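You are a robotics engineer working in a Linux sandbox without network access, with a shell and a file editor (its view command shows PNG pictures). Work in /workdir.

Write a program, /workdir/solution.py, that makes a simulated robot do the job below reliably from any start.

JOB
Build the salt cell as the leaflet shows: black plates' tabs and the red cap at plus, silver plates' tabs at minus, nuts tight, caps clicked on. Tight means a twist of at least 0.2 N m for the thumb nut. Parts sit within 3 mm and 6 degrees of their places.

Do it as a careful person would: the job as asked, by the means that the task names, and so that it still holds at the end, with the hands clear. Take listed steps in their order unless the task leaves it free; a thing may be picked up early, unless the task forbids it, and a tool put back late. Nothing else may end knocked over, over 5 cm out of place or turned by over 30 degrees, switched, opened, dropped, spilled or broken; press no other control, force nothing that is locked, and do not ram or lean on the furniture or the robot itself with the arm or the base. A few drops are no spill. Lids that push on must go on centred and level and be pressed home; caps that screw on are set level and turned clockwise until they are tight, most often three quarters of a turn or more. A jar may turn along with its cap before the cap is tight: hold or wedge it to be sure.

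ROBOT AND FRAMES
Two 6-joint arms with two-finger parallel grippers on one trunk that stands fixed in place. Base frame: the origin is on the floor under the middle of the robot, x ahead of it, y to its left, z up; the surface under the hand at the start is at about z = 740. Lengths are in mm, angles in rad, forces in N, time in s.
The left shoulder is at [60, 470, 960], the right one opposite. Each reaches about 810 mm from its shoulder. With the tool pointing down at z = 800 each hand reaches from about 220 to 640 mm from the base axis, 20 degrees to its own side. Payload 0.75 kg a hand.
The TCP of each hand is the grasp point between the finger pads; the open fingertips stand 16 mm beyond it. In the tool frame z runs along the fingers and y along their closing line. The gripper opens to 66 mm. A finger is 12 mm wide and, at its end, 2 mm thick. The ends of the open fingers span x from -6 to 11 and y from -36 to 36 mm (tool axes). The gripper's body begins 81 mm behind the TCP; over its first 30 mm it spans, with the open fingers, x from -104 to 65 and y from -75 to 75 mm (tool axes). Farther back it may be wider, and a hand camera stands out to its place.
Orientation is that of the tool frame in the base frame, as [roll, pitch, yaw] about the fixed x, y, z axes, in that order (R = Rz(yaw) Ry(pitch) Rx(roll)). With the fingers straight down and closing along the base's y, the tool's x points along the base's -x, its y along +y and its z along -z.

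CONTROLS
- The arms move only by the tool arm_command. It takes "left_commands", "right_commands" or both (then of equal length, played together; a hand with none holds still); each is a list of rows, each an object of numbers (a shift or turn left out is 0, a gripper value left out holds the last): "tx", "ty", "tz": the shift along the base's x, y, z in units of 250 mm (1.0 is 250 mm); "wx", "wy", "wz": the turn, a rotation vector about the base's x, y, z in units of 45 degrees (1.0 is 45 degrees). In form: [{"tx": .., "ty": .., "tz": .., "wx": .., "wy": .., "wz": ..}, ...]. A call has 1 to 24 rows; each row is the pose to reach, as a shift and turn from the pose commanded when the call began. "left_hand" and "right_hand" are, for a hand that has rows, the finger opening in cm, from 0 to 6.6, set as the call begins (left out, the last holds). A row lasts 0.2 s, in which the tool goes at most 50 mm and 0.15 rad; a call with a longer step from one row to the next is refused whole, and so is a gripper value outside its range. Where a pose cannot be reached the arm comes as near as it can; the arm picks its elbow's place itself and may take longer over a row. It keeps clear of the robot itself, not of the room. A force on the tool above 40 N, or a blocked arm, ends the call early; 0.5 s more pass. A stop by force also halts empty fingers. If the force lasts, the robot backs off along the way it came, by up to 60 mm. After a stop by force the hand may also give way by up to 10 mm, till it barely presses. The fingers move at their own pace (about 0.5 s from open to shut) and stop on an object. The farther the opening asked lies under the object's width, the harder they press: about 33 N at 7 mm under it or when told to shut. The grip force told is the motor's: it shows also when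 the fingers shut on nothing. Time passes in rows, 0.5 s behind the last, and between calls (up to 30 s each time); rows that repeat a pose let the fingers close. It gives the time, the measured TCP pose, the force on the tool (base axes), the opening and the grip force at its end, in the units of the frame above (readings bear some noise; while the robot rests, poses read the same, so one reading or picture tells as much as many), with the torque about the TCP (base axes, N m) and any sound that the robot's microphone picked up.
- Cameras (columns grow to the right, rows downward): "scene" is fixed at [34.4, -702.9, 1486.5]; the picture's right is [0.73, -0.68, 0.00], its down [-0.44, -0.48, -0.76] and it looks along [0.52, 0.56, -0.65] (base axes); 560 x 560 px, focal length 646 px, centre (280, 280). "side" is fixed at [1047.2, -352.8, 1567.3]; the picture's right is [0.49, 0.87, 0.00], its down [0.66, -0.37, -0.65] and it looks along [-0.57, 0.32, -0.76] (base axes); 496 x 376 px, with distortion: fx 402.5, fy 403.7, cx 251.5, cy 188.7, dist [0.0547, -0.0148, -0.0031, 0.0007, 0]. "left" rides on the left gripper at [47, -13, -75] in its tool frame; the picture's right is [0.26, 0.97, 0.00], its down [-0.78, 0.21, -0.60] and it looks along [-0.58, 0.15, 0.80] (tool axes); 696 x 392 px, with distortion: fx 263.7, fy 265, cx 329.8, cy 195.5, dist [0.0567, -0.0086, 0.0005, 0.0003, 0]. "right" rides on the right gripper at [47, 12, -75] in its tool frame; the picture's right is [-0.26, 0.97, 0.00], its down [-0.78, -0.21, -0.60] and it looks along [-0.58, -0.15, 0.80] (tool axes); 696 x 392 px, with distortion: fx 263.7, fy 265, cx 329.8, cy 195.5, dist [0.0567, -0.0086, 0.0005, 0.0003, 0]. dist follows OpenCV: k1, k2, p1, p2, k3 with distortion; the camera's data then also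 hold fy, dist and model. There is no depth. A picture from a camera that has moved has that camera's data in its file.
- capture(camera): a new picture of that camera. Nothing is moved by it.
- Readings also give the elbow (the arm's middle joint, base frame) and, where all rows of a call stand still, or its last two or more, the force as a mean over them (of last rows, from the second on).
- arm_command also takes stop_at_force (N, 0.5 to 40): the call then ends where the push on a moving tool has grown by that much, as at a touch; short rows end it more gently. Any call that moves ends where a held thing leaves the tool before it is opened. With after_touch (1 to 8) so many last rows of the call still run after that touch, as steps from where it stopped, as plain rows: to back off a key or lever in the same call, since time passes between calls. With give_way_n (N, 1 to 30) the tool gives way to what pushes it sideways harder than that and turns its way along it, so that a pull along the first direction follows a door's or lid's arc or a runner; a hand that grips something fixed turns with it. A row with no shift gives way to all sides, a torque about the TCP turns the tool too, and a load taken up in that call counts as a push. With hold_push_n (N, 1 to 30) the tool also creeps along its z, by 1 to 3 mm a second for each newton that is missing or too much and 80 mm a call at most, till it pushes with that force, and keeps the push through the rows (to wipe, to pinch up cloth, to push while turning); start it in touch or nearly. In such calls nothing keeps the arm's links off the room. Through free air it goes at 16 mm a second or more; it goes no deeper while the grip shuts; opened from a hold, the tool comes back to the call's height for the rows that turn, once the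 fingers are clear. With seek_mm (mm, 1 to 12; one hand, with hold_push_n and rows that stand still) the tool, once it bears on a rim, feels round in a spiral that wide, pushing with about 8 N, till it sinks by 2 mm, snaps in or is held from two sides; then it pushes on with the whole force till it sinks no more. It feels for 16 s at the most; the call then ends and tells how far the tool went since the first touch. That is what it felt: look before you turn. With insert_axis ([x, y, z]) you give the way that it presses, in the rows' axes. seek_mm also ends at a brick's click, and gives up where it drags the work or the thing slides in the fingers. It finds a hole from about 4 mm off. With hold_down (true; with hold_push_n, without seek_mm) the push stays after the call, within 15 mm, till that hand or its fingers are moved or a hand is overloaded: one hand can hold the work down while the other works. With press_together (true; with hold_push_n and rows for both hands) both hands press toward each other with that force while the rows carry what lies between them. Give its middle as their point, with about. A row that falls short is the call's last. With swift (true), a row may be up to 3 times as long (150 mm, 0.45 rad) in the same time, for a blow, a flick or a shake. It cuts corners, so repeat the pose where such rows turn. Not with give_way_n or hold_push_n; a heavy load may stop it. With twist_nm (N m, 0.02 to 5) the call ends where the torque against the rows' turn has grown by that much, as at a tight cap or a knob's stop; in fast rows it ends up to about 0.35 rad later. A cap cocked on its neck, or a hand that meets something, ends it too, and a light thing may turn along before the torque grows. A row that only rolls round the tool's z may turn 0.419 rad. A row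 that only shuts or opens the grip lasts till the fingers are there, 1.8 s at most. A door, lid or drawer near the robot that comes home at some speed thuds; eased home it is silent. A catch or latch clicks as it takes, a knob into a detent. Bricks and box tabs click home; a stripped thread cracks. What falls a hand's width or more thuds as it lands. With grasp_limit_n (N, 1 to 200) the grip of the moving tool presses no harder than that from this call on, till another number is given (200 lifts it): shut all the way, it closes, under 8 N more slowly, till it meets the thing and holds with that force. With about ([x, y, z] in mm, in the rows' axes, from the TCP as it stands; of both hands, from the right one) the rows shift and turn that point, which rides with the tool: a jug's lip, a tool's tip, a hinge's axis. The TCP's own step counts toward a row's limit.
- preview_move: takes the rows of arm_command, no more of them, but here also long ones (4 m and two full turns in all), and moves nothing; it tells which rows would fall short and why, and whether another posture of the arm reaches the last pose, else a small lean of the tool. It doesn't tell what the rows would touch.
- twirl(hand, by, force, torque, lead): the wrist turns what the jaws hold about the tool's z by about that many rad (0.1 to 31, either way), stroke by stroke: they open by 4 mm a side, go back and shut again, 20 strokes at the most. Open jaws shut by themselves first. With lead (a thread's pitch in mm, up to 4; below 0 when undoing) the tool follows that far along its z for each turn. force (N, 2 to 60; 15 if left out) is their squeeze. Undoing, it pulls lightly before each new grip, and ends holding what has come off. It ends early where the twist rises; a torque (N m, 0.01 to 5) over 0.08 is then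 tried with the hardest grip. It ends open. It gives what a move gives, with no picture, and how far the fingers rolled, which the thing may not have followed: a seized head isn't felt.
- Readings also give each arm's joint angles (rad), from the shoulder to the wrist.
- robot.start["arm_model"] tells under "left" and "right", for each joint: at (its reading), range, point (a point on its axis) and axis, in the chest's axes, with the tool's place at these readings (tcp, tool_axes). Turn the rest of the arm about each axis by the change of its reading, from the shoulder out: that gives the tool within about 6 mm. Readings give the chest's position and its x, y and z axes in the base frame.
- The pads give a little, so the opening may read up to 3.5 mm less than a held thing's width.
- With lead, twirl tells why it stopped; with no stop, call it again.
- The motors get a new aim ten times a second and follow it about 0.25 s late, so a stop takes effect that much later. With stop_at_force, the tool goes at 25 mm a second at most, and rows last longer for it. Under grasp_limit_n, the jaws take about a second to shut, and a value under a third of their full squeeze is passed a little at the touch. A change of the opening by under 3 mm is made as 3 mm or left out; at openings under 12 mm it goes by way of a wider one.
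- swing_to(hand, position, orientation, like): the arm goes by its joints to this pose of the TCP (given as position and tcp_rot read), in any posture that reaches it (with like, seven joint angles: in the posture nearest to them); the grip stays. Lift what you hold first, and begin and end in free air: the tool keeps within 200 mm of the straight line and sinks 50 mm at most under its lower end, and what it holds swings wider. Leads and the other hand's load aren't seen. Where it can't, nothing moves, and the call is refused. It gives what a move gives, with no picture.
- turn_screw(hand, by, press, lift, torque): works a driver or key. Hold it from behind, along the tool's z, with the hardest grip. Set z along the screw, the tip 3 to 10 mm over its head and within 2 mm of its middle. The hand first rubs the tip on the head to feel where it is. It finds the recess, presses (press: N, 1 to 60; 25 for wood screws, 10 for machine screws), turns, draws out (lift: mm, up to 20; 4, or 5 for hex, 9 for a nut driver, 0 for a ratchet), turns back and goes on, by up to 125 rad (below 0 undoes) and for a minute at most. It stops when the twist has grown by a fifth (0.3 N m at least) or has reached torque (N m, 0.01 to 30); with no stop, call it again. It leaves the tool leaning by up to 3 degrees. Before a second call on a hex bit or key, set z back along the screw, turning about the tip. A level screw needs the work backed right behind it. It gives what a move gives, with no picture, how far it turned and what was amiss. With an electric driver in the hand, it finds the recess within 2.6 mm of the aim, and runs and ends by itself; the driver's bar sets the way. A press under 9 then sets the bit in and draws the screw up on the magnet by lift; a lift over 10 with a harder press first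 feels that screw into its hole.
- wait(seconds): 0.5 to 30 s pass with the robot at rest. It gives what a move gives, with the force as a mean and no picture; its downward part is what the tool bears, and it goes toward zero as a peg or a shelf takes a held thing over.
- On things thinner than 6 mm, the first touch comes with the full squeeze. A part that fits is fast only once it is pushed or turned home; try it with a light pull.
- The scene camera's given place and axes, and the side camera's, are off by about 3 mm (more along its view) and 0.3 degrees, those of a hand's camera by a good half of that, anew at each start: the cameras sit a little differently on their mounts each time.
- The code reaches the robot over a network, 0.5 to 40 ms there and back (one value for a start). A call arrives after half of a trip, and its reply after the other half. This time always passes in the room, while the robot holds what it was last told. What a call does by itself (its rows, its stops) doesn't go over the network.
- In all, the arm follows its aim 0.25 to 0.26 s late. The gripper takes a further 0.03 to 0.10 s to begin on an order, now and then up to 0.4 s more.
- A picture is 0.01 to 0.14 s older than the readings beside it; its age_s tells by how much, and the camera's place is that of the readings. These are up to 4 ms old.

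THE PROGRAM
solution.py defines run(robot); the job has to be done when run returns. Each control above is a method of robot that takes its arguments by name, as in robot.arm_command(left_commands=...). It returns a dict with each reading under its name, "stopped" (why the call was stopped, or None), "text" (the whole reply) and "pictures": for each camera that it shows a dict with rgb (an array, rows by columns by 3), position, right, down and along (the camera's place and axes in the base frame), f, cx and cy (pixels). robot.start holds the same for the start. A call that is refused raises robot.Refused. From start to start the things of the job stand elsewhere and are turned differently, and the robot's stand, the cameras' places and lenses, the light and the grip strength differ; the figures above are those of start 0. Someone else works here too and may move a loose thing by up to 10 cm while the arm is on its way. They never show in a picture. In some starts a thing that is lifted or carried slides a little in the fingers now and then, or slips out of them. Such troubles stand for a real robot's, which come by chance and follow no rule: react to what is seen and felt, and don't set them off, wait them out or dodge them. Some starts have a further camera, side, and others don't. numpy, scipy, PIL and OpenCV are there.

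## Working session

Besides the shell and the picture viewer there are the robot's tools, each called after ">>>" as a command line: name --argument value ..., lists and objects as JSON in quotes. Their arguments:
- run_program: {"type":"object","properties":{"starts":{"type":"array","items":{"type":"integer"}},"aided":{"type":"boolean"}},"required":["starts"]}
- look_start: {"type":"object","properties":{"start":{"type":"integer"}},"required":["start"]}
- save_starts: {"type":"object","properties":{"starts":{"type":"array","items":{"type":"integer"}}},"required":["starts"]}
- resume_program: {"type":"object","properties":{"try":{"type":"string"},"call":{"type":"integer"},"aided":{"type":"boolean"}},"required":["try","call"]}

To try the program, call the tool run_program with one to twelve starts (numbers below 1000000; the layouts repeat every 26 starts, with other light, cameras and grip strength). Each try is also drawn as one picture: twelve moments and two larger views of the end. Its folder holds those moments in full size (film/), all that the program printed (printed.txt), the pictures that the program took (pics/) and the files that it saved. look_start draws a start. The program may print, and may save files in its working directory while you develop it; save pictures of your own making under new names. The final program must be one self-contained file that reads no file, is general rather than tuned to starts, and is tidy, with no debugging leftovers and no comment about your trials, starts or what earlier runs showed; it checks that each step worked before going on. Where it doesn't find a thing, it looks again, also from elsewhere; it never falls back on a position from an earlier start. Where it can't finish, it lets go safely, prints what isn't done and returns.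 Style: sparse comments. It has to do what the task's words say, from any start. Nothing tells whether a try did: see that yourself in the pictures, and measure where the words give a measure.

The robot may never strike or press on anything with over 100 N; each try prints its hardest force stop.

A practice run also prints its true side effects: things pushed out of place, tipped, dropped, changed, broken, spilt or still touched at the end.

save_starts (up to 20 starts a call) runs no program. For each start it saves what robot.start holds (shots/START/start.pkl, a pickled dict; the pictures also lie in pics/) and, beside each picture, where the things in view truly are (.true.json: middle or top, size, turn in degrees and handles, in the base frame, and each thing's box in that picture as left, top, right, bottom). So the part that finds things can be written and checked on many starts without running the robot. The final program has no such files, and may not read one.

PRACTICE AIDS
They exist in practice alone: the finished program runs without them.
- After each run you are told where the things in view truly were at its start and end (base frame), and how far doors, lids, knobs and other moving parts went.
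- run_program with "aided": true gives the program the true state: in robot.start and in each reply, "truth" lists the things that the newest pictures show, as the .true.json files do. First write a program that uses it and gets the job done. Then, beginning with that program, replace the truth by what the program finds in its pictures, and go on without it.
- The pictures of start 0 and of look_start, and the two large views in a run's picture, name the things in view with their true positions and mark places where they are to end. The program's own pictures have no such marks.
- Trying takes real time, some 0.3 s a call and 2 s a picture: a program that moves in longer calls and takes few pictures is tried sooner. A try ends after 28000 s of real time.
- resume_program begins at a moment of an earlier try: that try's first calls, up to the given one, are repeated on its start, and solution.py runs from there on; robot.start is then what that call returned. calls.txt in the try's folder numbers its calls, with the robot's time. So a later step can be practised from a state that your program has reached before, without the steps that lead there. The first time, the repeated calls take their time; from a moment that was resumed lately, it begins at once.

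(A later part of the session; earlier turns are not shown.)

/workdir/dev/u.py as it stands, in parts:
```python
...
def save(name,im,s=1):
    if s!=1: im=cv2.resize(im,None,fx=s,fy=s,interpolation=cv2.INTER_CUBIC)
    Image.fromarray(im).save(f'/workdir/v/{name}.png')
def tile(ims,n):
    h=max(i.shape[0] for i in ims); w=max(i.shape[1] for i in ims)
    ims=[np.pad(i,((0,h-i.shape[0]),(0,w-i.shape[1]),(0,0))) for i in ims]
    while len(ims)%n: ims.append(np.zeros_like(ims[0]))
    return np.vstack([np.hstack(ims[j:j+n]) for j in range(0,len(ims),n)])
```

>>> run_program --starts '[218,219,220,221,222,223,224,225,226,227,228,229]'

```text
start 218: the program ran to its end; ended at 1386 s after 785 calls; force stops 0; side effects: none; picture: runs/048_start218/film.png
truly, at the start (base frame, mm): anode plate middle [554.0, 289.0, 755.0], turned -174.0 degrees; spacer ring middle [448.0, 99.0, 744.0], turned 52.0 degrees; spacer ring middle [332.0, 19.0, 744.0], turned -56.0 degrees; cathode plate middle [579.0, -298.0, 755.0], turned -159.0 degrees; spacer ring middle [536.0, 417.0, 744.0], turned 149.0 degrees; spacer ring middle [399.0, 6.0, 744.0], turned 52.0 degrees; anode plate middle [562.0, 209.0, 755.0], turned -174.0 degrees; spacer ring middle [671.0, 387.0, 744.0], turned -123.0 degrees; spacer ring middle [399.0, -140.0, 744.0], turned -114.0 degrees; cathode plate middle [609.0, -372.0, 755.0], turned -159.0 degrees; spacer ring middle [401.0, 45.0, 744.0], turned 144.0 degrees; spacer ring middle [270.0, -407.0, 744.0], turned -149.0 degrees; anode plate middle [570.0, 130.0, 755.0], turned -174.0 degrees; clamp bar middle [627.0, -451.0, 758.0], turned 21.0 degrees; thumb nut middle [331.0, -147.0, 747.0], turned -142.0 degrees; thumb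 nut middle [466.0, -226.0, 747.0], turned -125.0 degrees
truly, at the end (base frame, mm): anode plate middle [549.0, -89.0, 809.0], turned -90.0 degrees; spacer ring middle [549.0, -139.0, 794.0], turned 16.0 degrees; spacer ring middle [549.0, -59.0, 784.0], turned -98.0 degrees; cathode plate middle [549.0, -89.0, 799.0], turned -90.0 degrees; spacer ring middle [550.0, -59.0, 804.0], turned 90.0 degrees; spacer ring middle [550.0, -139.0, 784.0], turned 41.0 degrees; anode plate middle [549.0, -88.0, 789.0], turned -90.0 degrees; spacer ring middle [549.0, -140.0, 774.0], turned -126.0 degrees; cathode plate middle [549.0, -88.0, 779.0], turned -90.0 degrees; spacer ring middle [550.0, -60.0, 794.0], turned 121.0 degrees; spacer ring middle [550.0, -60.0, 774.0], turned -53.0 degrees; anode plate middle [550.0, -88.0, 769.0], turned -90.0 degrees; clamp bar middle [549.0, -99.0, 813.0], turned 90.0 degrees; thumb nut middle [550.0, -59.0, 825.0], turned 147.0 degrees; thumb nut middle [550.0, -139.0, 825.0], turned -145.0 degrees; red terminal cap middle [571.0, 22.0, 808.0], turned 103.0 degrees

start 219: the program ran to its end; ended at 1386 s after 790 calls; force stops 0; side effects: none; picture: runs/048_start219/film.png
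truly, at the start (base frame, mm): anode plate middle [559.0, 236.0, 755.0], turned 177.0 degrees; spacer ring middle [660.0, -203.0, 744.0], turned 85.0 degrees; spacer ring middle [416.0, 43.0, 744.0], turned 60.0 degrees; cathode plate middle [557.0, -399.0, 755.0], turned 166.0 degrees; spacer ring middle [262.0, -57.0, 744.0], turned -122.0 degrees; spacer ring middle [397.0, -175.0, 744.0], turned 123.0 degrees; anode plate middle [555.0, 156.0, 755.0], turned 177.0 degrees; spacer ring middle [371.0, 49.0, 744.0], turned -147.0 degrees; spacer ring middle [439.0, -208.0, 744.0], turned -19.0 degrees; cathode plate middle [537.0, -477.0, 755.0], turned 166.0 degrees; spacer ring middle [331.0, -127.0, 744.0], turned 60.0 degrees; spacer ring middle [400.0, -123.0, 744.0], turned -86.0 degrees; anode plate middle [551.0, 76.0, 755.0], turned 177.0 degrees; clamp bar middle [507.0, -552.0, 758.0], turned -14.0 degrees; thumb nut middle [338.0, -48.0, 747.0], turned 162.0 degrees; thumb nut middle [338.0, -210.0, 747.0], turned -15.0 degrees
truly, at the end (base frame, mm): anode plate middle [549.0, -190.0, 808.0], turned -90.0 degrees; spacer ring middle [550.0, -161.0, 774.0], turned 131.0 degrees; spacer ring middle [549.0, -240.0, 803.0], turned 34.0 degrees; cathode plate middle [549.0, -189.0, 778.0], turned -90.0 degrees; spacer ring middle [549.0, -240.0, 783.0], turned -135.0 degrees; spacer ring middle [549.0, -160.0, 783.0], turned 124.0 degrees; anode plate middle [549.0, -189.0, 788.0], turned -90.0 degrees; spacer ring middle [549.0, -160.0, 803.0], turned -173.0 degrees; spacer ring middle [549.0, -160.0, 793.0], turned -19.0 degrees; cathode plate middle [549.0, -190.0, 798.0], turned -90.0 degrees; spacer ring middle [549.0, -240.0, 774.0], turned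 57.0 degrees; spacer ring middle [549.0, -241.0, 793.0], turned -76.0 degrees; anode plate middle [549.0, -189.0, 769.0], turned -90.0 degrees; clamp bar middle [549.0, -201.0, 813.0], turned -90.0 degrees; thumb nut middle [549.0, -240.0, 825.0], turned -21.0 degrees; thumb nut middle [549.0, -160.0, 825.0], turned 150.0 degrees

start 220: the program ran to its end; ended at 1496 s after 824 calls; force stops 0; side effects: none; picture: runs/048_start220/film.png
truly, at the start (base frame, mm): anode plate middle [614.0, 295.0, 755.0], turned -170.0 degrees; spacer ring middle [548.0, 374.0, 744.0], turned 122.0 degrees; spacer ring middle [416.0, -342.0, 744.0], turned -16.0 degrees; cathode plate middle [526.0, -291.0, 755.0], turned -177.0 degrees; spacer ring middle [378.0, 199.0, 744.0], turned -145.0 degrees; spacer ring middle [275.0, -215.0, 744.0], turned -152.0 degrees; anode plate middle [629.0, 216.0, 755.0], turned -170.0 degrees; spacer ring middle [479.0, 220.0, 744.0], turned 175.0 degrees; spacer ring middle [413.0, -163.0, 744.0], turned -92.0 degrees; cathode plate middle [531.0, -371.0, 755.0], turned -177.0 degrees; spacer ring middle [432.0, 11.0, 744.0], turned -30.0 degrees; spacer ring middle [312.0, -393.0, 744.0], turned 138.0 degrees; anode plate middle [643.0, 137.0, 755.0], turned -170.0 degrees; clamp bar middle [524.0, -451.0, 758.0], turned 3.0 degrees; thumb nut middle [447.0, -39.0, 747.0], turned -100.0 degrees; thumb nut middle [421.0, -104.0, 747.0], turned 127.0 degrees
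truly, at the end (base frame, mm): anode plate middle [548.0, -88.0, 809.0], turned -90.0 degrees; spacer ring middle [549.0, -139.0, 804.0], turned 62.0 degrees; spacer ring middle [549.0, -59.0, 784.0], turned -27.0 degrees; cathode plate middle [549.0, -88.0, 779.0], turned -90.0 degrees; spacer ring middle [549.0, -139.0, 794.0], turned -146.0 degrees; spacer ring middle [549.0, -139.0, 774.0], turned 178.0 degrees; anode plate middle [549.0, -88.0, 789.0], turned -90.0 degrees; spacer ring middle [548.0, -59.0, 804.0], turned 137.0 degrees; spacer ring middle [549.0, -140.0, 784.0], turned -92.0 degrees; cathode plate middle [549.0, -89.0, 799.0], turned -90.0 degrees; spacer ring middle [549.0, -59.0, 794.0], turned -57.0 degrees; spacer ring middle [549.0, -59.0, 774.0], turned -136.0 degrees; anode plate middle [549.0, -88.0, 769.0], turned -90.0 degrees; clamp bar middle [548.0, -100.0, 813.0], turned -90.0 degrees; thumb nut middle [549.0, -139.0, 825.0], turned -114.0 degrees; thumb nut middle [549.0, -59.0, 825.0], turned 91.0 degrees

start 221: the program ran to its end; ended at 1405 s after 820 calls; force stops 1, the hardest at 40 N; side effects: none; picture: runs/048_start221/film.png
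truly, at the start (base frame, mm): anode plate middle [599.0, 352.0, 755.0], turned -179.0 degrees; spacer ring middle [591.0, 96.0, 744.0], turned 139.0 degrees; spacer ring middle [536.0, 104.0, 744.0], turned -119.0 degrees; cathode plate middle [509.0, -314.0, 755.0], turned 172.0 degrees; spacer ring middle [365.0, -26.0, 744.0], turned -17.0 degrees; spacer ring middle [459.0, -24.0, 744.0], turned -150.0 degrees; anode plate middle [599.0, 272.0, 755.0], turned -179.0 degrees; spacer ring middle [641.0, 115.0, 744.0], turned 28.0 degrees; spacer ring middle [345.0, -292.0, 744.0], turned -115.0 degrees; cathode plate middle [498.0, -393.0, 755.0], turned 172.0 degrees; spacer ring middle [440.0, 397.0, 744.0], turned -90.0 degrees; spacer ring middle [317.0, -142.0, 744.0], turned 14.0 degrees; anode plate middle [600.0, 192.0, 755.0], turned -179.0 degrees; clamp bar middle [475.0, -470.0, 758.0], turned -8.0 degrees; thumb nut middle [407.0, 22.0, 747.0], turned 24.0 degrees; thumb nut middle [424.0, -191.0, 747.0], turned 45.0 degrees
truly, at the end (base frame, mm): anode plate middle [549.0, -89.0, 809.0], turned -90.0 degrees; spacer ring middle [550.0, -139.0, 794.0], turned 74.0 degrees; spacer ring middle [550.0, -59.0, 794.0], turned -156.0 degrees; cathode plate middle [550.0, -88.0, 799.0], turned -90.0 degrees; spacer ring middle [550.0, -60.0, 784.0], turned -44.0 degrees; spacer ring middle [550.0, -139.0, 784.0], turned -160.0 degrees; anode plate middle [550.0, -87.0, 789.0], turned -90.0 degrees; spacer ring middle [550.0, -59.0, 804.0], turned 17.0 degrees; spacer ring middle [550.0, -59.0, 774.0], turned -55.0 degrees; cathode plate middle [549.0, -87.0, 779.0], turned -90.0 degrees; spacer ring middle [549.0, -139.0, 804.0], turned -119.0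 degrees; spacer ring middle [550.0, -138.0, 774.0], turned 50.0 degrees; anode plate middle [551.0, -88.0, 769.0], turned -90.0 degrees; clamp bar middle [549.0, -99.0, 813.0], turned -90.0 degrees; thumb nut middle [550.0, -139.0, 825.0], turned 85.0 degrees; thumb nut middle [550.0, -59.0, 825.0], turned -11.0 degrees

start 222: the program ran to its end; ended at 1447 s after 823 calls; force stops 0; side effects: none; picture: runs/048_start222/film.png
truly, at the start (base frame, mm): anode plate middle [580.0, 279.0, 755.0], turned 169.0 degrees; spacer ring middle [447.0, -299.0, 744.0], turned 156.0 degrees; spacer ring middle [521.0, -492.0, 744.0], turned -111.0 degrees; cathode plate middle [625.0, -322.0, 755.0], turned -177.0 degrees; spacer ring middle [373.0, 60.0, 744.0], turned 84.0 degrees; spacer ring middle [664.0, -83.0, 744.0], turned 55.0 degrees; anode plate middle [565.0, 201.0, 755.0], turned 169.0 degrees; spacer ring middle [397.0, 124.0, 744.0], turned 173.0 degrees; spacer ring middle [420.0, -478.0, 744.0], turned -68.0 degrees; cathode plate middle [629.0, -402.0, 755.0], turned -177.0 degrees; spacer ring middle [421.0, 169.0, 744.0], turned 91.0 degrees; spacer ring middle [412.0, -372.0, 744.0], turned 58.0 degrees; anode plate middle [550.0, 122.0, 755.0], turned 169.0 degrees; clamp bar middle [621.0, -482.0, 758.0], turned 3.0 degrees; thumb nut middle [439.0, -130.0, 747.0], turned -99.0 degrees; thumb nut middle [384.0, -48.0, 747.0], turned 136.0 degrees
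truly, at the end (base frame, mm): anode plate middle [549.0, -139.0, 808.0], turned -91.0 degrees; spacer ring middle [550.0, -111.0, 783.0], turned 165.0 degrees; spacer ring middle [549.0, -110.0, 793.0], turned -76.0 degrees; cathode plate middle [549.0, -140.0, 779.0], turned -90.0 degrees; spacer ring middle [549.0, -190.0, 793.0], turned 47.0 degrees; spacer ring middle [549.0, -191.0, 783.0], turned 134.0 degrees; anode plate middle [549.0, -139.0, 788.0], turned -91.0 degrees; spacer ring middle [549.0, -111.0, 803.0], turned 140.0 degrees; spacer ring middle [550.0, -111.0, 774.0], turned -57.0 degrees; cathode plate middle [549.0, -140.0, 798.0], turned -91.0 degrees; spacer ring middle [549.0, -191.0, 803.0], turned 35.0 degrees; spacer ring middle [549.0, -191.0, 774.0], turned 67.0 degrees; anode plate middle [549.0, -140.0, 769.0], turned -90.0 degrees; clamp bar middle [549.0, -151.0, 813.0], turned 90.0 degrees; thumb nut middle [549.0, -191.0, 825.0], turned 143.0 degrees; thumb nut middle [550.0, -111.0, 825.0], turned -10.0 degrees

start 223: the program ran to its end; ended at 1450 s after 808 calls; force stops 0; side effects: none; picture: runs/048_start223/film.png
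truly, at the start (base frame, mm): anode plate middle [621.0, 290.0, 755.0], turned 168.0 degrees; spacer ring middle [477.0, 99.0, 744.0], turned -8.0 degrees; spacer ring middle [407.0, -177.0, 744.0], turned 1.0 degrees; cathode plate middle [528.0, -288.0, 755.0], turned -178.0 degrees; spacer ring middle [397.0, 151.0, 744.0], turned -14.0 degrees; spacer ring middle [662.0, -288.0, 744.0], turned 16.0 degrees; anode plate middle [604.0, 212.0, 755.0], turned 168.0 degrees; spacer ring middle [728.0, 324.0, 744.0], turned 130.0 degrees; spacer ring middle [365.0, -317.0, 744.0], turned 76.0 degrees; cathode plate middle [531.0, -368.0, 755.0], turned -178.0 degrees; spacer ring middle [340.0, -104.0, 744.0], turned -107.0 degrees; spacer ring middle [644.0, -403.0, 744.0], turned 163.0 degrees; anode plate middle [588.0, 133.0, 755.0], turned 168.0 degrees; clamp bar middle [522.0, -448.0, 758.0], turned 2.0 degrees; thumb nut middle [449.0, -84.0, 747.0], turned -149.0 degrees; thumb nut middle [382.0, -232.0, 747.0], turned 26.0 degrees
truly, at the end (base frame, mm): anode plate middle [549.0, -88.0, 808.0], turned -90.0 degrees; spacer ring middle [549.0, -140.0, 793.0], turned -45.0 degrees; spacer ring middle [550.0, -139.0, 774.0], turned -3.0 degrees; cathode plate middle [549.0, -88.0, 779.0], turned -90.0 degrees; spacer ring middle [549.0, -59.0, 803.0], turned -38.0 degrees; spacer ring middle [550.0, -59.0, 793.0], turned 40.0 degrees; anode plate middle [549.0, -88.0, 788.0], turned -90.0 degrees; spacer ring middle [549.0, -140.0, 803.0], turned 64.0 degrees; spacer ring middle [550.0, -59.0, 774.0], turned 137.0 degrees; cathode plate middle [549.0, -89.0, 798.0], turned -90.0 degrees; spacer ring middle [550.0, -59.0, 783.0], turned -58.0 degrees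; anode plate middle [549.0, -87.0, 769.0], turned -90.0 degrees; clamp bar middle [549.0, -99.0, 813.0], turned -90.0 degrees; thumb nut middle [550.0, -139.0, 825.0], turned 66.0 degrees; thumb nut middle [550.0, -59.0, 825.0], turned -127.0 degrees; red terminal cap middle [571.0, 22.0, 808.0], turned 99.0 degrees

start 224: the program ran to its end; ended at 1442 s after 820 calls; force stops 0; side effects: none; picture: runs/048_start224/film.png
truly, at the start (base frame, mm): anode plate middle [592.0, 325.0, 755.0], turned -170.0 degrees; spacer ring middle [257.0, 164.0, 744.0], turned -157.0 degrees; spacer ring middle [310.0, -337.0, 744.0], turned 31.0 degrees; cathode plate middle [581.0, -270.0, 755.0], turned 180.0 degrees; spacer ring middle [413.0, 173.0, 744.0], turned 8.0 degrees; spacer ring middle [673.0, -503.0, 744.0], turned 3.0 degrees; anode plate middle [606.0, 246.0, 755.0], turned -170.0 degrees; spacer ring middle [387.0, 38.0, 744.0], turned 173.0 degrees; spacer ring middle [350.0, -233.0, 744.0], turned 69.0 degrees; cathode plate middle [581.0, -350.0, 755.0], turned 180.0 degrees; spacer ring middle [451.0, 175.0, 744.0], turned 173.0 degrees; spacer ring middle [331.0, -49.0, 744.0], turned -103.0 degrees; anode plate middle [620.0, 168.0, 755.0], turned -170.0 degrees; clamp bar middle [570.0, -430.0, 758.0], turned 0.0 degrees; thumb nut middle [397.0, -86.0, 747.0], turned 101.0 degrees; thumb nut middle [441.0, -252.0, 747.0], turned -111.0 degrees
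truly, at the end (base frame, mm): anode plate middle [550.0, -88.0, 809.0], turned -90.0 degrees; spacer ring middle [550.0, -139.0, 794.0], turned 179.0 degrees; spacer ring middle [550.0, -59.0, 774.0], turned 105.0 degrees; cathode plate middle [550.0, -88.0, 779.0], turned -90.0 degrees; spacer ring middle [550.0, -59.0, 804.0], turned -4.0 degrees; anode plate middle [550.0, -89.0, 789.0], turned -90.0 degrees; spacer ring middle [551.0, -139.0, 784.0], turned 146.0 degrees; spacer ring middle [551.0, -139.0, 774.0], turned 80.0 degrees; cathode plate middle [551.0, -89.0, 799.0], turned -90.0 degrees; spacer ring middle [551.0, -59.0, 784.0], turned -39.0 degrees; anode plate middle [550.0, -88.0, 769.0], turned -90.0 degrees; clamp bar middle [550.0, -99.0, 813.0], turned 90.0 degrees; thumb nut middle [551.0, -139.0, 825.0], turned 80.0 degrees; thumb nut middle [551.0, -59.0, 825.0], turned -124.0 degrees; red terminal cap middle [572.0, 22.0, 808.0], turned 163.0 degrees; black terminal cap middle [530.0, 22.0, 808.0], turned 162.0 degrees

start 225: the program ran to its end; ended at 1322 s after 755 calls; force stops 0; side effects: none; picture: runs/048_start225/film.png
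truly, at the start (base frame, mm): anode plate middle [610.0, 299.0, 755.0], turned -169.0 degrees; spacer ring middle [435.0, 237.0, 744.0], turned 117.0 degrees; spacer ring middle [456.0, -330.0, 744.0], turned -174.0 degrees; cathode plate middle [618.0, -304.0, 755.0], turned 170.0 degrees; spacer ring middle [469.0, -5.0, 744.0], turned 135.0 degrees; spacer ring middle [327.0, -371.0, 744.0], turned 19.0 degrees; anode plate middle [625.0, 220.0, 755.0], turned -169.0 degrees; spacer ring middle [478.0, 254.0, 744.0], turned -162.0 degrees; spacer ring middle [433.0, -247.0, 744.0], turned -73.0 degrees; cathode plate middle [603.0, -383.0, 755.0], turned 170.0 degrees; spacer ring middle [415.0, 386.0, 744.0], turned -98.0 degrees; spacer ring middle [454.0, -167.0, 744.0], turned -142.0 degrees; anode plate middle [641.0, 142.0, 755.0], turned -169.0 degrees; clamp bar middle [578.0, -460.0, 758.0], turned -10.0 degrees; thumb nut middle [445.0, -123.0, 747.0], turned 36.0 degrees; thumb nut middle [370.0, -168.0, 747.0], turned -149.0 degrees
truly, at the end (base frame, mm): anode plate middle [549.0, -88.0, 809.0], turned -90.0 degrees; spacer ring middle [550.0, -140.0, 794.0], turned 80.0 degrees; spacer ring middle [550.0, -140.0, 774.0], turned -152.0 degrees; cathode plate middle [550.0, -89.0, 799.0], turned -90.0 degrees; spacer ring middle [550.0, -60.0, 794.0], turned 146.0 degrees; spacer ring middle [550.0, -59.0, 774.0], turned 100.0 degrees; anode plate middle [550.0, -89.0, 789.0], turned -91.0 degrees; spacer ring middle [549.0, -60.0, 804.0], turned 162.0 degrees; spacer ring middle [550.0, -60.0, 784.0], turned -39.0 degrees; cathode plate middle [549.0, -88.0, 779.0], turned -90.0 degrees; spacer ring middle [549.0, -139.0, 804.0], turned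 -121.0 degrees; spacer ring middle [549.0, -139.0, 784.0], turned -96.0 degrees; anode plate middle [549.0, -88.0, 769.0], turned -90.0 degrees; clamp bar middle [549.0, -99.0, 813.0], turned 90.0 degrees; thumb nut middle [550.0, -139.0, 825.0], turned 4.0 degrees; thumb nut middle [550.0, -59.0, 825.0], turned 168.0 degrees

start 226: the program ran to its end; ended at 1494 s after 846 calls; force stops 0; side effects: none; picture: runs/048_start226/film.png
truly, at the start (base frame, mm): anode plate middle [645.0, 339.0, 755.0], turned 167.0 degrees; spacer ring middle [502.0, 398.0, 744.0], turned -103.0 degrees; spacer ring middle [451.0, -7.0, 744.0], turned -86.0 degrees; cathode plate middle [627.0, -292.0, 755.0], turned 177.0 degrees; spacer ring middle [413.0, 186.0, 744.0], turned -26.0 degrees; spacer ring middle [445.0, -166.0, 744.0], turned 170.0 degrees; anode plate middle [626.0, 261.0, 755.0], turned 167.0 degrees; spacer ring middle [336.0, -41.0, 744.0], turned 46.0 degrees; spacer ring middle [556.0, -539.0, 744.0], turned -66.0 degrees; cathode plate middle [623.0, -372.0, 755.0], turned 177.0 degrees; spacer ring middle [449.0, 81.0, 744.0], turned -141.0 degrees; spacer ring middle [442.0, -363.0, 744.0], turned 67.0 degrees; anode plate middle [608.0, 183.0, 755.0], turned 167.0 degrees; clamp bar middle [608.0, -451.0, 758.0], turned -3.0 degrees; thumb nut middle [445.0, -106.0, 747.0], turned 110.0 degrees; thumb nut middle [356.0, -208.0, 747.0], turned -93.0 degrees
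truly, at the end (base frame, mm): anode plate middle [550.0, -89.0, 809.0], turned -90.0 degrees; spacer ring middle [550.0, -141.0, 804.0], turned -158.0 degrees; spacer ring middle [550.0, -61.0, 794.0], turned -112.0 degrees; cathode plate middle [550.0, -90.0, 799.0], turned -90.0 degrees; spacer ring middle [550.0, -61.0, 804.0], turned -52.0 degrees; spacer ring middle [550.0, -61.0, 784.0], turned -171.0 degrees; anode plate middle [550.0, -89.0, 789.0], turned -90.0 degrees; spacer ring middle [550.0, -141.0, 774.0], turned 113.0 degrees; cathode plate middle [551.0, -90.0, 779.0], turned -90.0 degrees; spacer ring middle [550.0, -141.0, 794.0], turned 177.0 degrees; spacer ring middle [551.0, -60.0, 774.0], turned 128.0 degrees; anode plate middle [551.0, -89.0, 769.0], turned -90.0 degrees; clamp bar middle [550.0, -101.0, 813.0], turned 90.0 degrees; thumb nut middle [551.0, -141.0, 825.0], turned -138.0 degrees; thumb nut middle [551.0, -61.0, 825.0], turned -146.0 degrees; red terminal cap middle [571.0, 20.0, 808.0], turned 164.0 degrees

start 227: the program ran to its end; ended at 2008 s after 1250 calls; force stops 1, the hardest at 40 N; side effects: none; picture: runs/048_start227/film.png
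truly, at the start (base frame, mm): anode plate middle [697.0, 347.0, 755.0], turned 164.0 degrees; spacer ring middle [547.0, 237.0, 744.0], turned 20.0 degrees; spacer ring middle [379.0, -209.0, 744.0], turned -40.0 degrees; cathode plate middle [658.0, -255.0, 755.0], turned 176.0 degrees; spacer ring middle [505.0, 352.0, 744.0], turned 85.0 degrees; spacer ring middle [400.0, 48.0, 744.0], turned -70.0 degrees; anode plate middle [675.0, 270.0, 755.0], turned 164.0 degrees; spacer ring middle [420.0, 8.0, 744.0], turned -25.0 degrees; spacer ring middle [546.0, -301.0, 744.0], turned 73.0 degrees; cathode plate middle [653.0, -335.0, 755.0], turned 176.0 degrees; spacer ring middle [452.0, 190.0, 744.0], turned 8.0 degrees; spacer ring middle [480.0, -230.0, 744.0], turned 134.0 degrees; anode plate middle [653.0, 193.0, 755.0], turned 164.0 degrees; clamp bar middle [637.0, -414.0, 758.0], turned -4.0 degrees; thumb nut middle [515.0, -9.0, 747.0], turned -109.0 degrees; thumb nut middle [467.0, -83.0, 747.0], turned 32.0 degrees
truly, at the end (base frame, mm): anode plate middle [599.0, -40.0, 809.0], turned -89.0 degrees; spacer ring middle [599.0, -10.0, 804.0], turned -38.0 degrees; spacer ring middle [601.0, -90.0, 774.0], turned -2.0 degrees; cathode plate middle [599.0, -40.0, 799.0], turned -89.0 degrees; spacer ring middle [600.0, -10.0, 774.0], turned -58.0 degrees; anode plate middle [600.0, -40.0, 789.0], turned -89.0 degrees; spacer ring middle [600.0, -10.0, 794.0], turned 1.0 degrees; spacer ring middle [601.0, -90.0, 784.0], turned 140.0 degrees; cathode plate middle [601.0, -40.0, 779.0], turned -90.0 degrees; spacer ring middle [600.0, -90.0, 794.0], turned -23.0 degrees; spacer ring middle [600.0, -11.0, 784.0], turned -165.0 degrees; anode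 plate middle [600.0, -39.0, 769.0], turned -89.0 degrees; clamp bar middle [600.0, -50.0, 814.0], turned 91.0 degrees; thumb nut middle [601.0, -90.0, 825.0], turned -113.0 degrees; thumb nut middle [600.0, -10.0, 825.0], turned 8.0 degrees; red terminal cap middle [620.0, 71.0, 808.0], turned 112.0 degrees

start 228: the program ran to its end; ended at 1675 s after 913 calls; force stops 0; side effects: none; picture: runs/048_start228/film.png
truly, at the start (base frame, mm): anode plate middle [544.0, 209.0, 755.0], turned -172.0 degrees; spacer ring middle [438.0, -267.0, 744.0], turned 119.0 degrees; spacer ring middle [357.0, -402.0, 744.0], turned -3.0 degrees; cathode plate middle [599.0, -395.0, 755.0], turned -179.0 degrees; spacer ring middle [436.0, -47.0, 744.0], turned -148.0 degrees; spacer ring middle [470.0, -391.0, 744.0], turned 155.0 degrees; anode plate middle [554.0, 129.0, 755.0], turned -172.0 degrees; spacer ring middle [712.0, 256.0, 744.0], turned -7.0 degrees; spacer ring middle [286.0, -204.0, 744.0], turned -127.0 degrees; cathode plate middle [600.0, -475.0, 755.0], turned -179.0 degrees; spacer ring middle [306.0, 226.0, 744.0], turned 146.0 degrees; spacer ring middle [487.0, -633.0, 744.0], turned -78.0 degrees; anode plate middle [565.0, 50.0, 755.0], turned -172.0 degrees; clamp bar middle [589.0, -555.0, 758.0], turned 1.0 degrees; thumb nut middle [451.0, -157.0, 747.0], turned -94.0 degrees; thumb nut middle [391.0, -274.0, 747.0], turned -54.0 degrees
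truly, at the end (base frame, mm): anode plate middle [548.0, -190.0, 808.0], turned -90.0 degrees; spacer ring middle [549.0, -241.0, 783.0], turned 132.0 degrees; spacer ring middle [549.0, -161.0, 774.0], turned -3.0 degrees; cathode plate middle [549.0, -190.0, 778.0], turned -90.0 degrees; spacer ring middle [548.0, -241.0, 793.0], turned -169.0 degrees; spacer ring middle [548.0, -161.0, 783.0], turned 180.0 degrees; anode plate middle [549.0, -190.0, 788.0], turned -90.0 degrees; spacer ring middle [549.0, -241.0, 774.0], turned -151.0 degrees; cathode plate middle [548.0, -191.0, 798.0], turned -90.0 degrees; spacer ring middle [549.0, -161.0, 793.0], turned -17.0 degrees; anode plate middle [549.0, -190.0, 769.0], turned -90.0 degrees; clamp bar middle [548.0, -201.0, 813.0], turned 90.0 degrees; thumb nut middle [549.0, -241.0, 825.0], turned 108.0 degrees; thumb nut middle [549.0, -161.0, 825.0], turned 143.0 degrees; red terminal cap middle [570.0, -80.0, 808.0], turned 176.0 degrees; black terminal cap middle [528.0, -80.0, 808.0], turned 173.0 degrees

start 229: the program ran to its end; ended at 1525 s after 813 calls; force stops 0; side effects: none; picture: runs/048_start229/film.png
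truly, at the start (base frame, mm): anode plate middle [600.0, 255.0, 755.0], turned 179.0 degrees; spacer ring middle [654.0, -141.0, 744.0], turned 19.0 degrees; spacer ring middle [352.0, -294.0, 744.0], turned -133.0 degrees; cathode plate middle [593.0, -336.0, 755.0], turned 178.0 degrees; spacer ring middle [370.0, 198.0, 744.0], turned 149.0 degrees; spacer ring middle [686.0, -207.0, 744.0], turned 15.0 degrees; anode plate middle [598.0, 175.0, 755.0], turned 179.0 degrees; spacer ring middle [463.0, 139.0, 744.0], turned -80.0 degrees; spacer ring middle [393.0, -314.0, 744.0], turned 81.0 degrees; cathode plate middle [591.0, -416.0, 755.0], turned 178.0 degrees; spacer ring middle [608.0, 353.0, 744.0], turned 97.0 degrees; spacer ring middle [734.0, -497.0, 744.0], turned 103.0 degrees; anode plate middle [596.0, 95.0, 755.0], turned 179.0 degrees; clamp bar middle [578.0, -496.0, 758.0], turned -2.0 degrees; thumb nut middle [424.0, -110.0, 747.0], turned 72.0 degrees; thumb nut middle [417.0, -207.0, 747.0], turned -159.0 degrees
truly, at the end (base frame, mm): anode plate middle [548.0, -140.0, 808.0], turned -90.0 degrees; spacer ring middle [549.0, -191.0, 783.0], turned -17.0 degrees; spacer ring middle [549.0, -111.0, 774.0], turned -165.0 degrees; cathode plate middle [548.0, -139.0, 778.0], turned -90.0 degrees; spacer ring middle [549.0, -112.0, 803.0], turned 153.0 degrees; spacer ring middle [549.0, -111.0, 783.0], turned 64.0 degrees; anode plate middle [549.0, -140.0, 788.0], turned -90.0 degrees; spacer ring middle [549.0, -191.0, 793.0], turned -116.0 degrees; spacer ring middle [549.0, -191.0, 773.0], turned 86.0 degrees; cathode plate middle [548.0, -141.0, 798.0], turned -90.0 degrees; spacer ring middle [548.0, -191.0, 803.0], turned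 14.0 degrees; anode plate middle [549.0, -139.0, 769.0], turned -90.0 degrees; clamp bar middle [548.0, -151.0, 813.0], turned 90.0 degrees; thumb nut middle [549.0, -191.0, 824.0], turned -113.0 degrees; thumb nut middle [549.0, -111.0, 825.0], turned 23.0 degrees; red terminal cap middle [570.0, -30.0, 808.0], turned 158.0 degrees
```

```bash
cd /workdir/dev; md5sum /workdir/solution.py; wc -c /workdir/runs/048_*/printed.txt; cat > ends2.py <<'E'
import sys,glob,os,cv2,numpy as np
from u import save,tile
ims=[]
for d in sorted(glob.glob('/workdir/runs/%s_*'%sys.argv[1])):
    F=sorted(glob.glob(d+'/pics/*.png'),key=lambda f:int(os.path.basename(f).split('_')[0]))
    c=cv2.resize(cv2.imread(F[-int(sys.argv[2])])[...,::-1],None,fx=.9,fy=.9,interpolation=cv2.INTER_AREA).copy();cv2.putText(c,d.split('_')[-1],(3,340),0,.7,(255,80,0),2);ims.append(c)
save('a',tile(ims,3))
E
python ends2.py 048 1
```

```text
b9eb0164c96d7d5a9e1496b9f54f3ffc  /workdir/solution.py
0 /workdir/runs/048_start218/printed.txt
0 /workdir/runs/048_start219/printed.txt
0 /workdir/runs/048_start220/printed.txt
0 /workdir/runs/048_start221/printed.txt
0 /workdir/runs/048_start222/printed.txt
0 /workdir/runs/048_start223/printed.txt
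0 /workdir/runs/048_start224/printed.txt
0 /workdir/runs/048_start225/printed.txt
0 /workdir/runs/048_start226/printed.txt
0 /workdir/runs/048_start227/printed.txt
0 /workdir/runs/048_start228/printed.txt
0 /workdir/runs/048_start229/printed.txt
0 total
```

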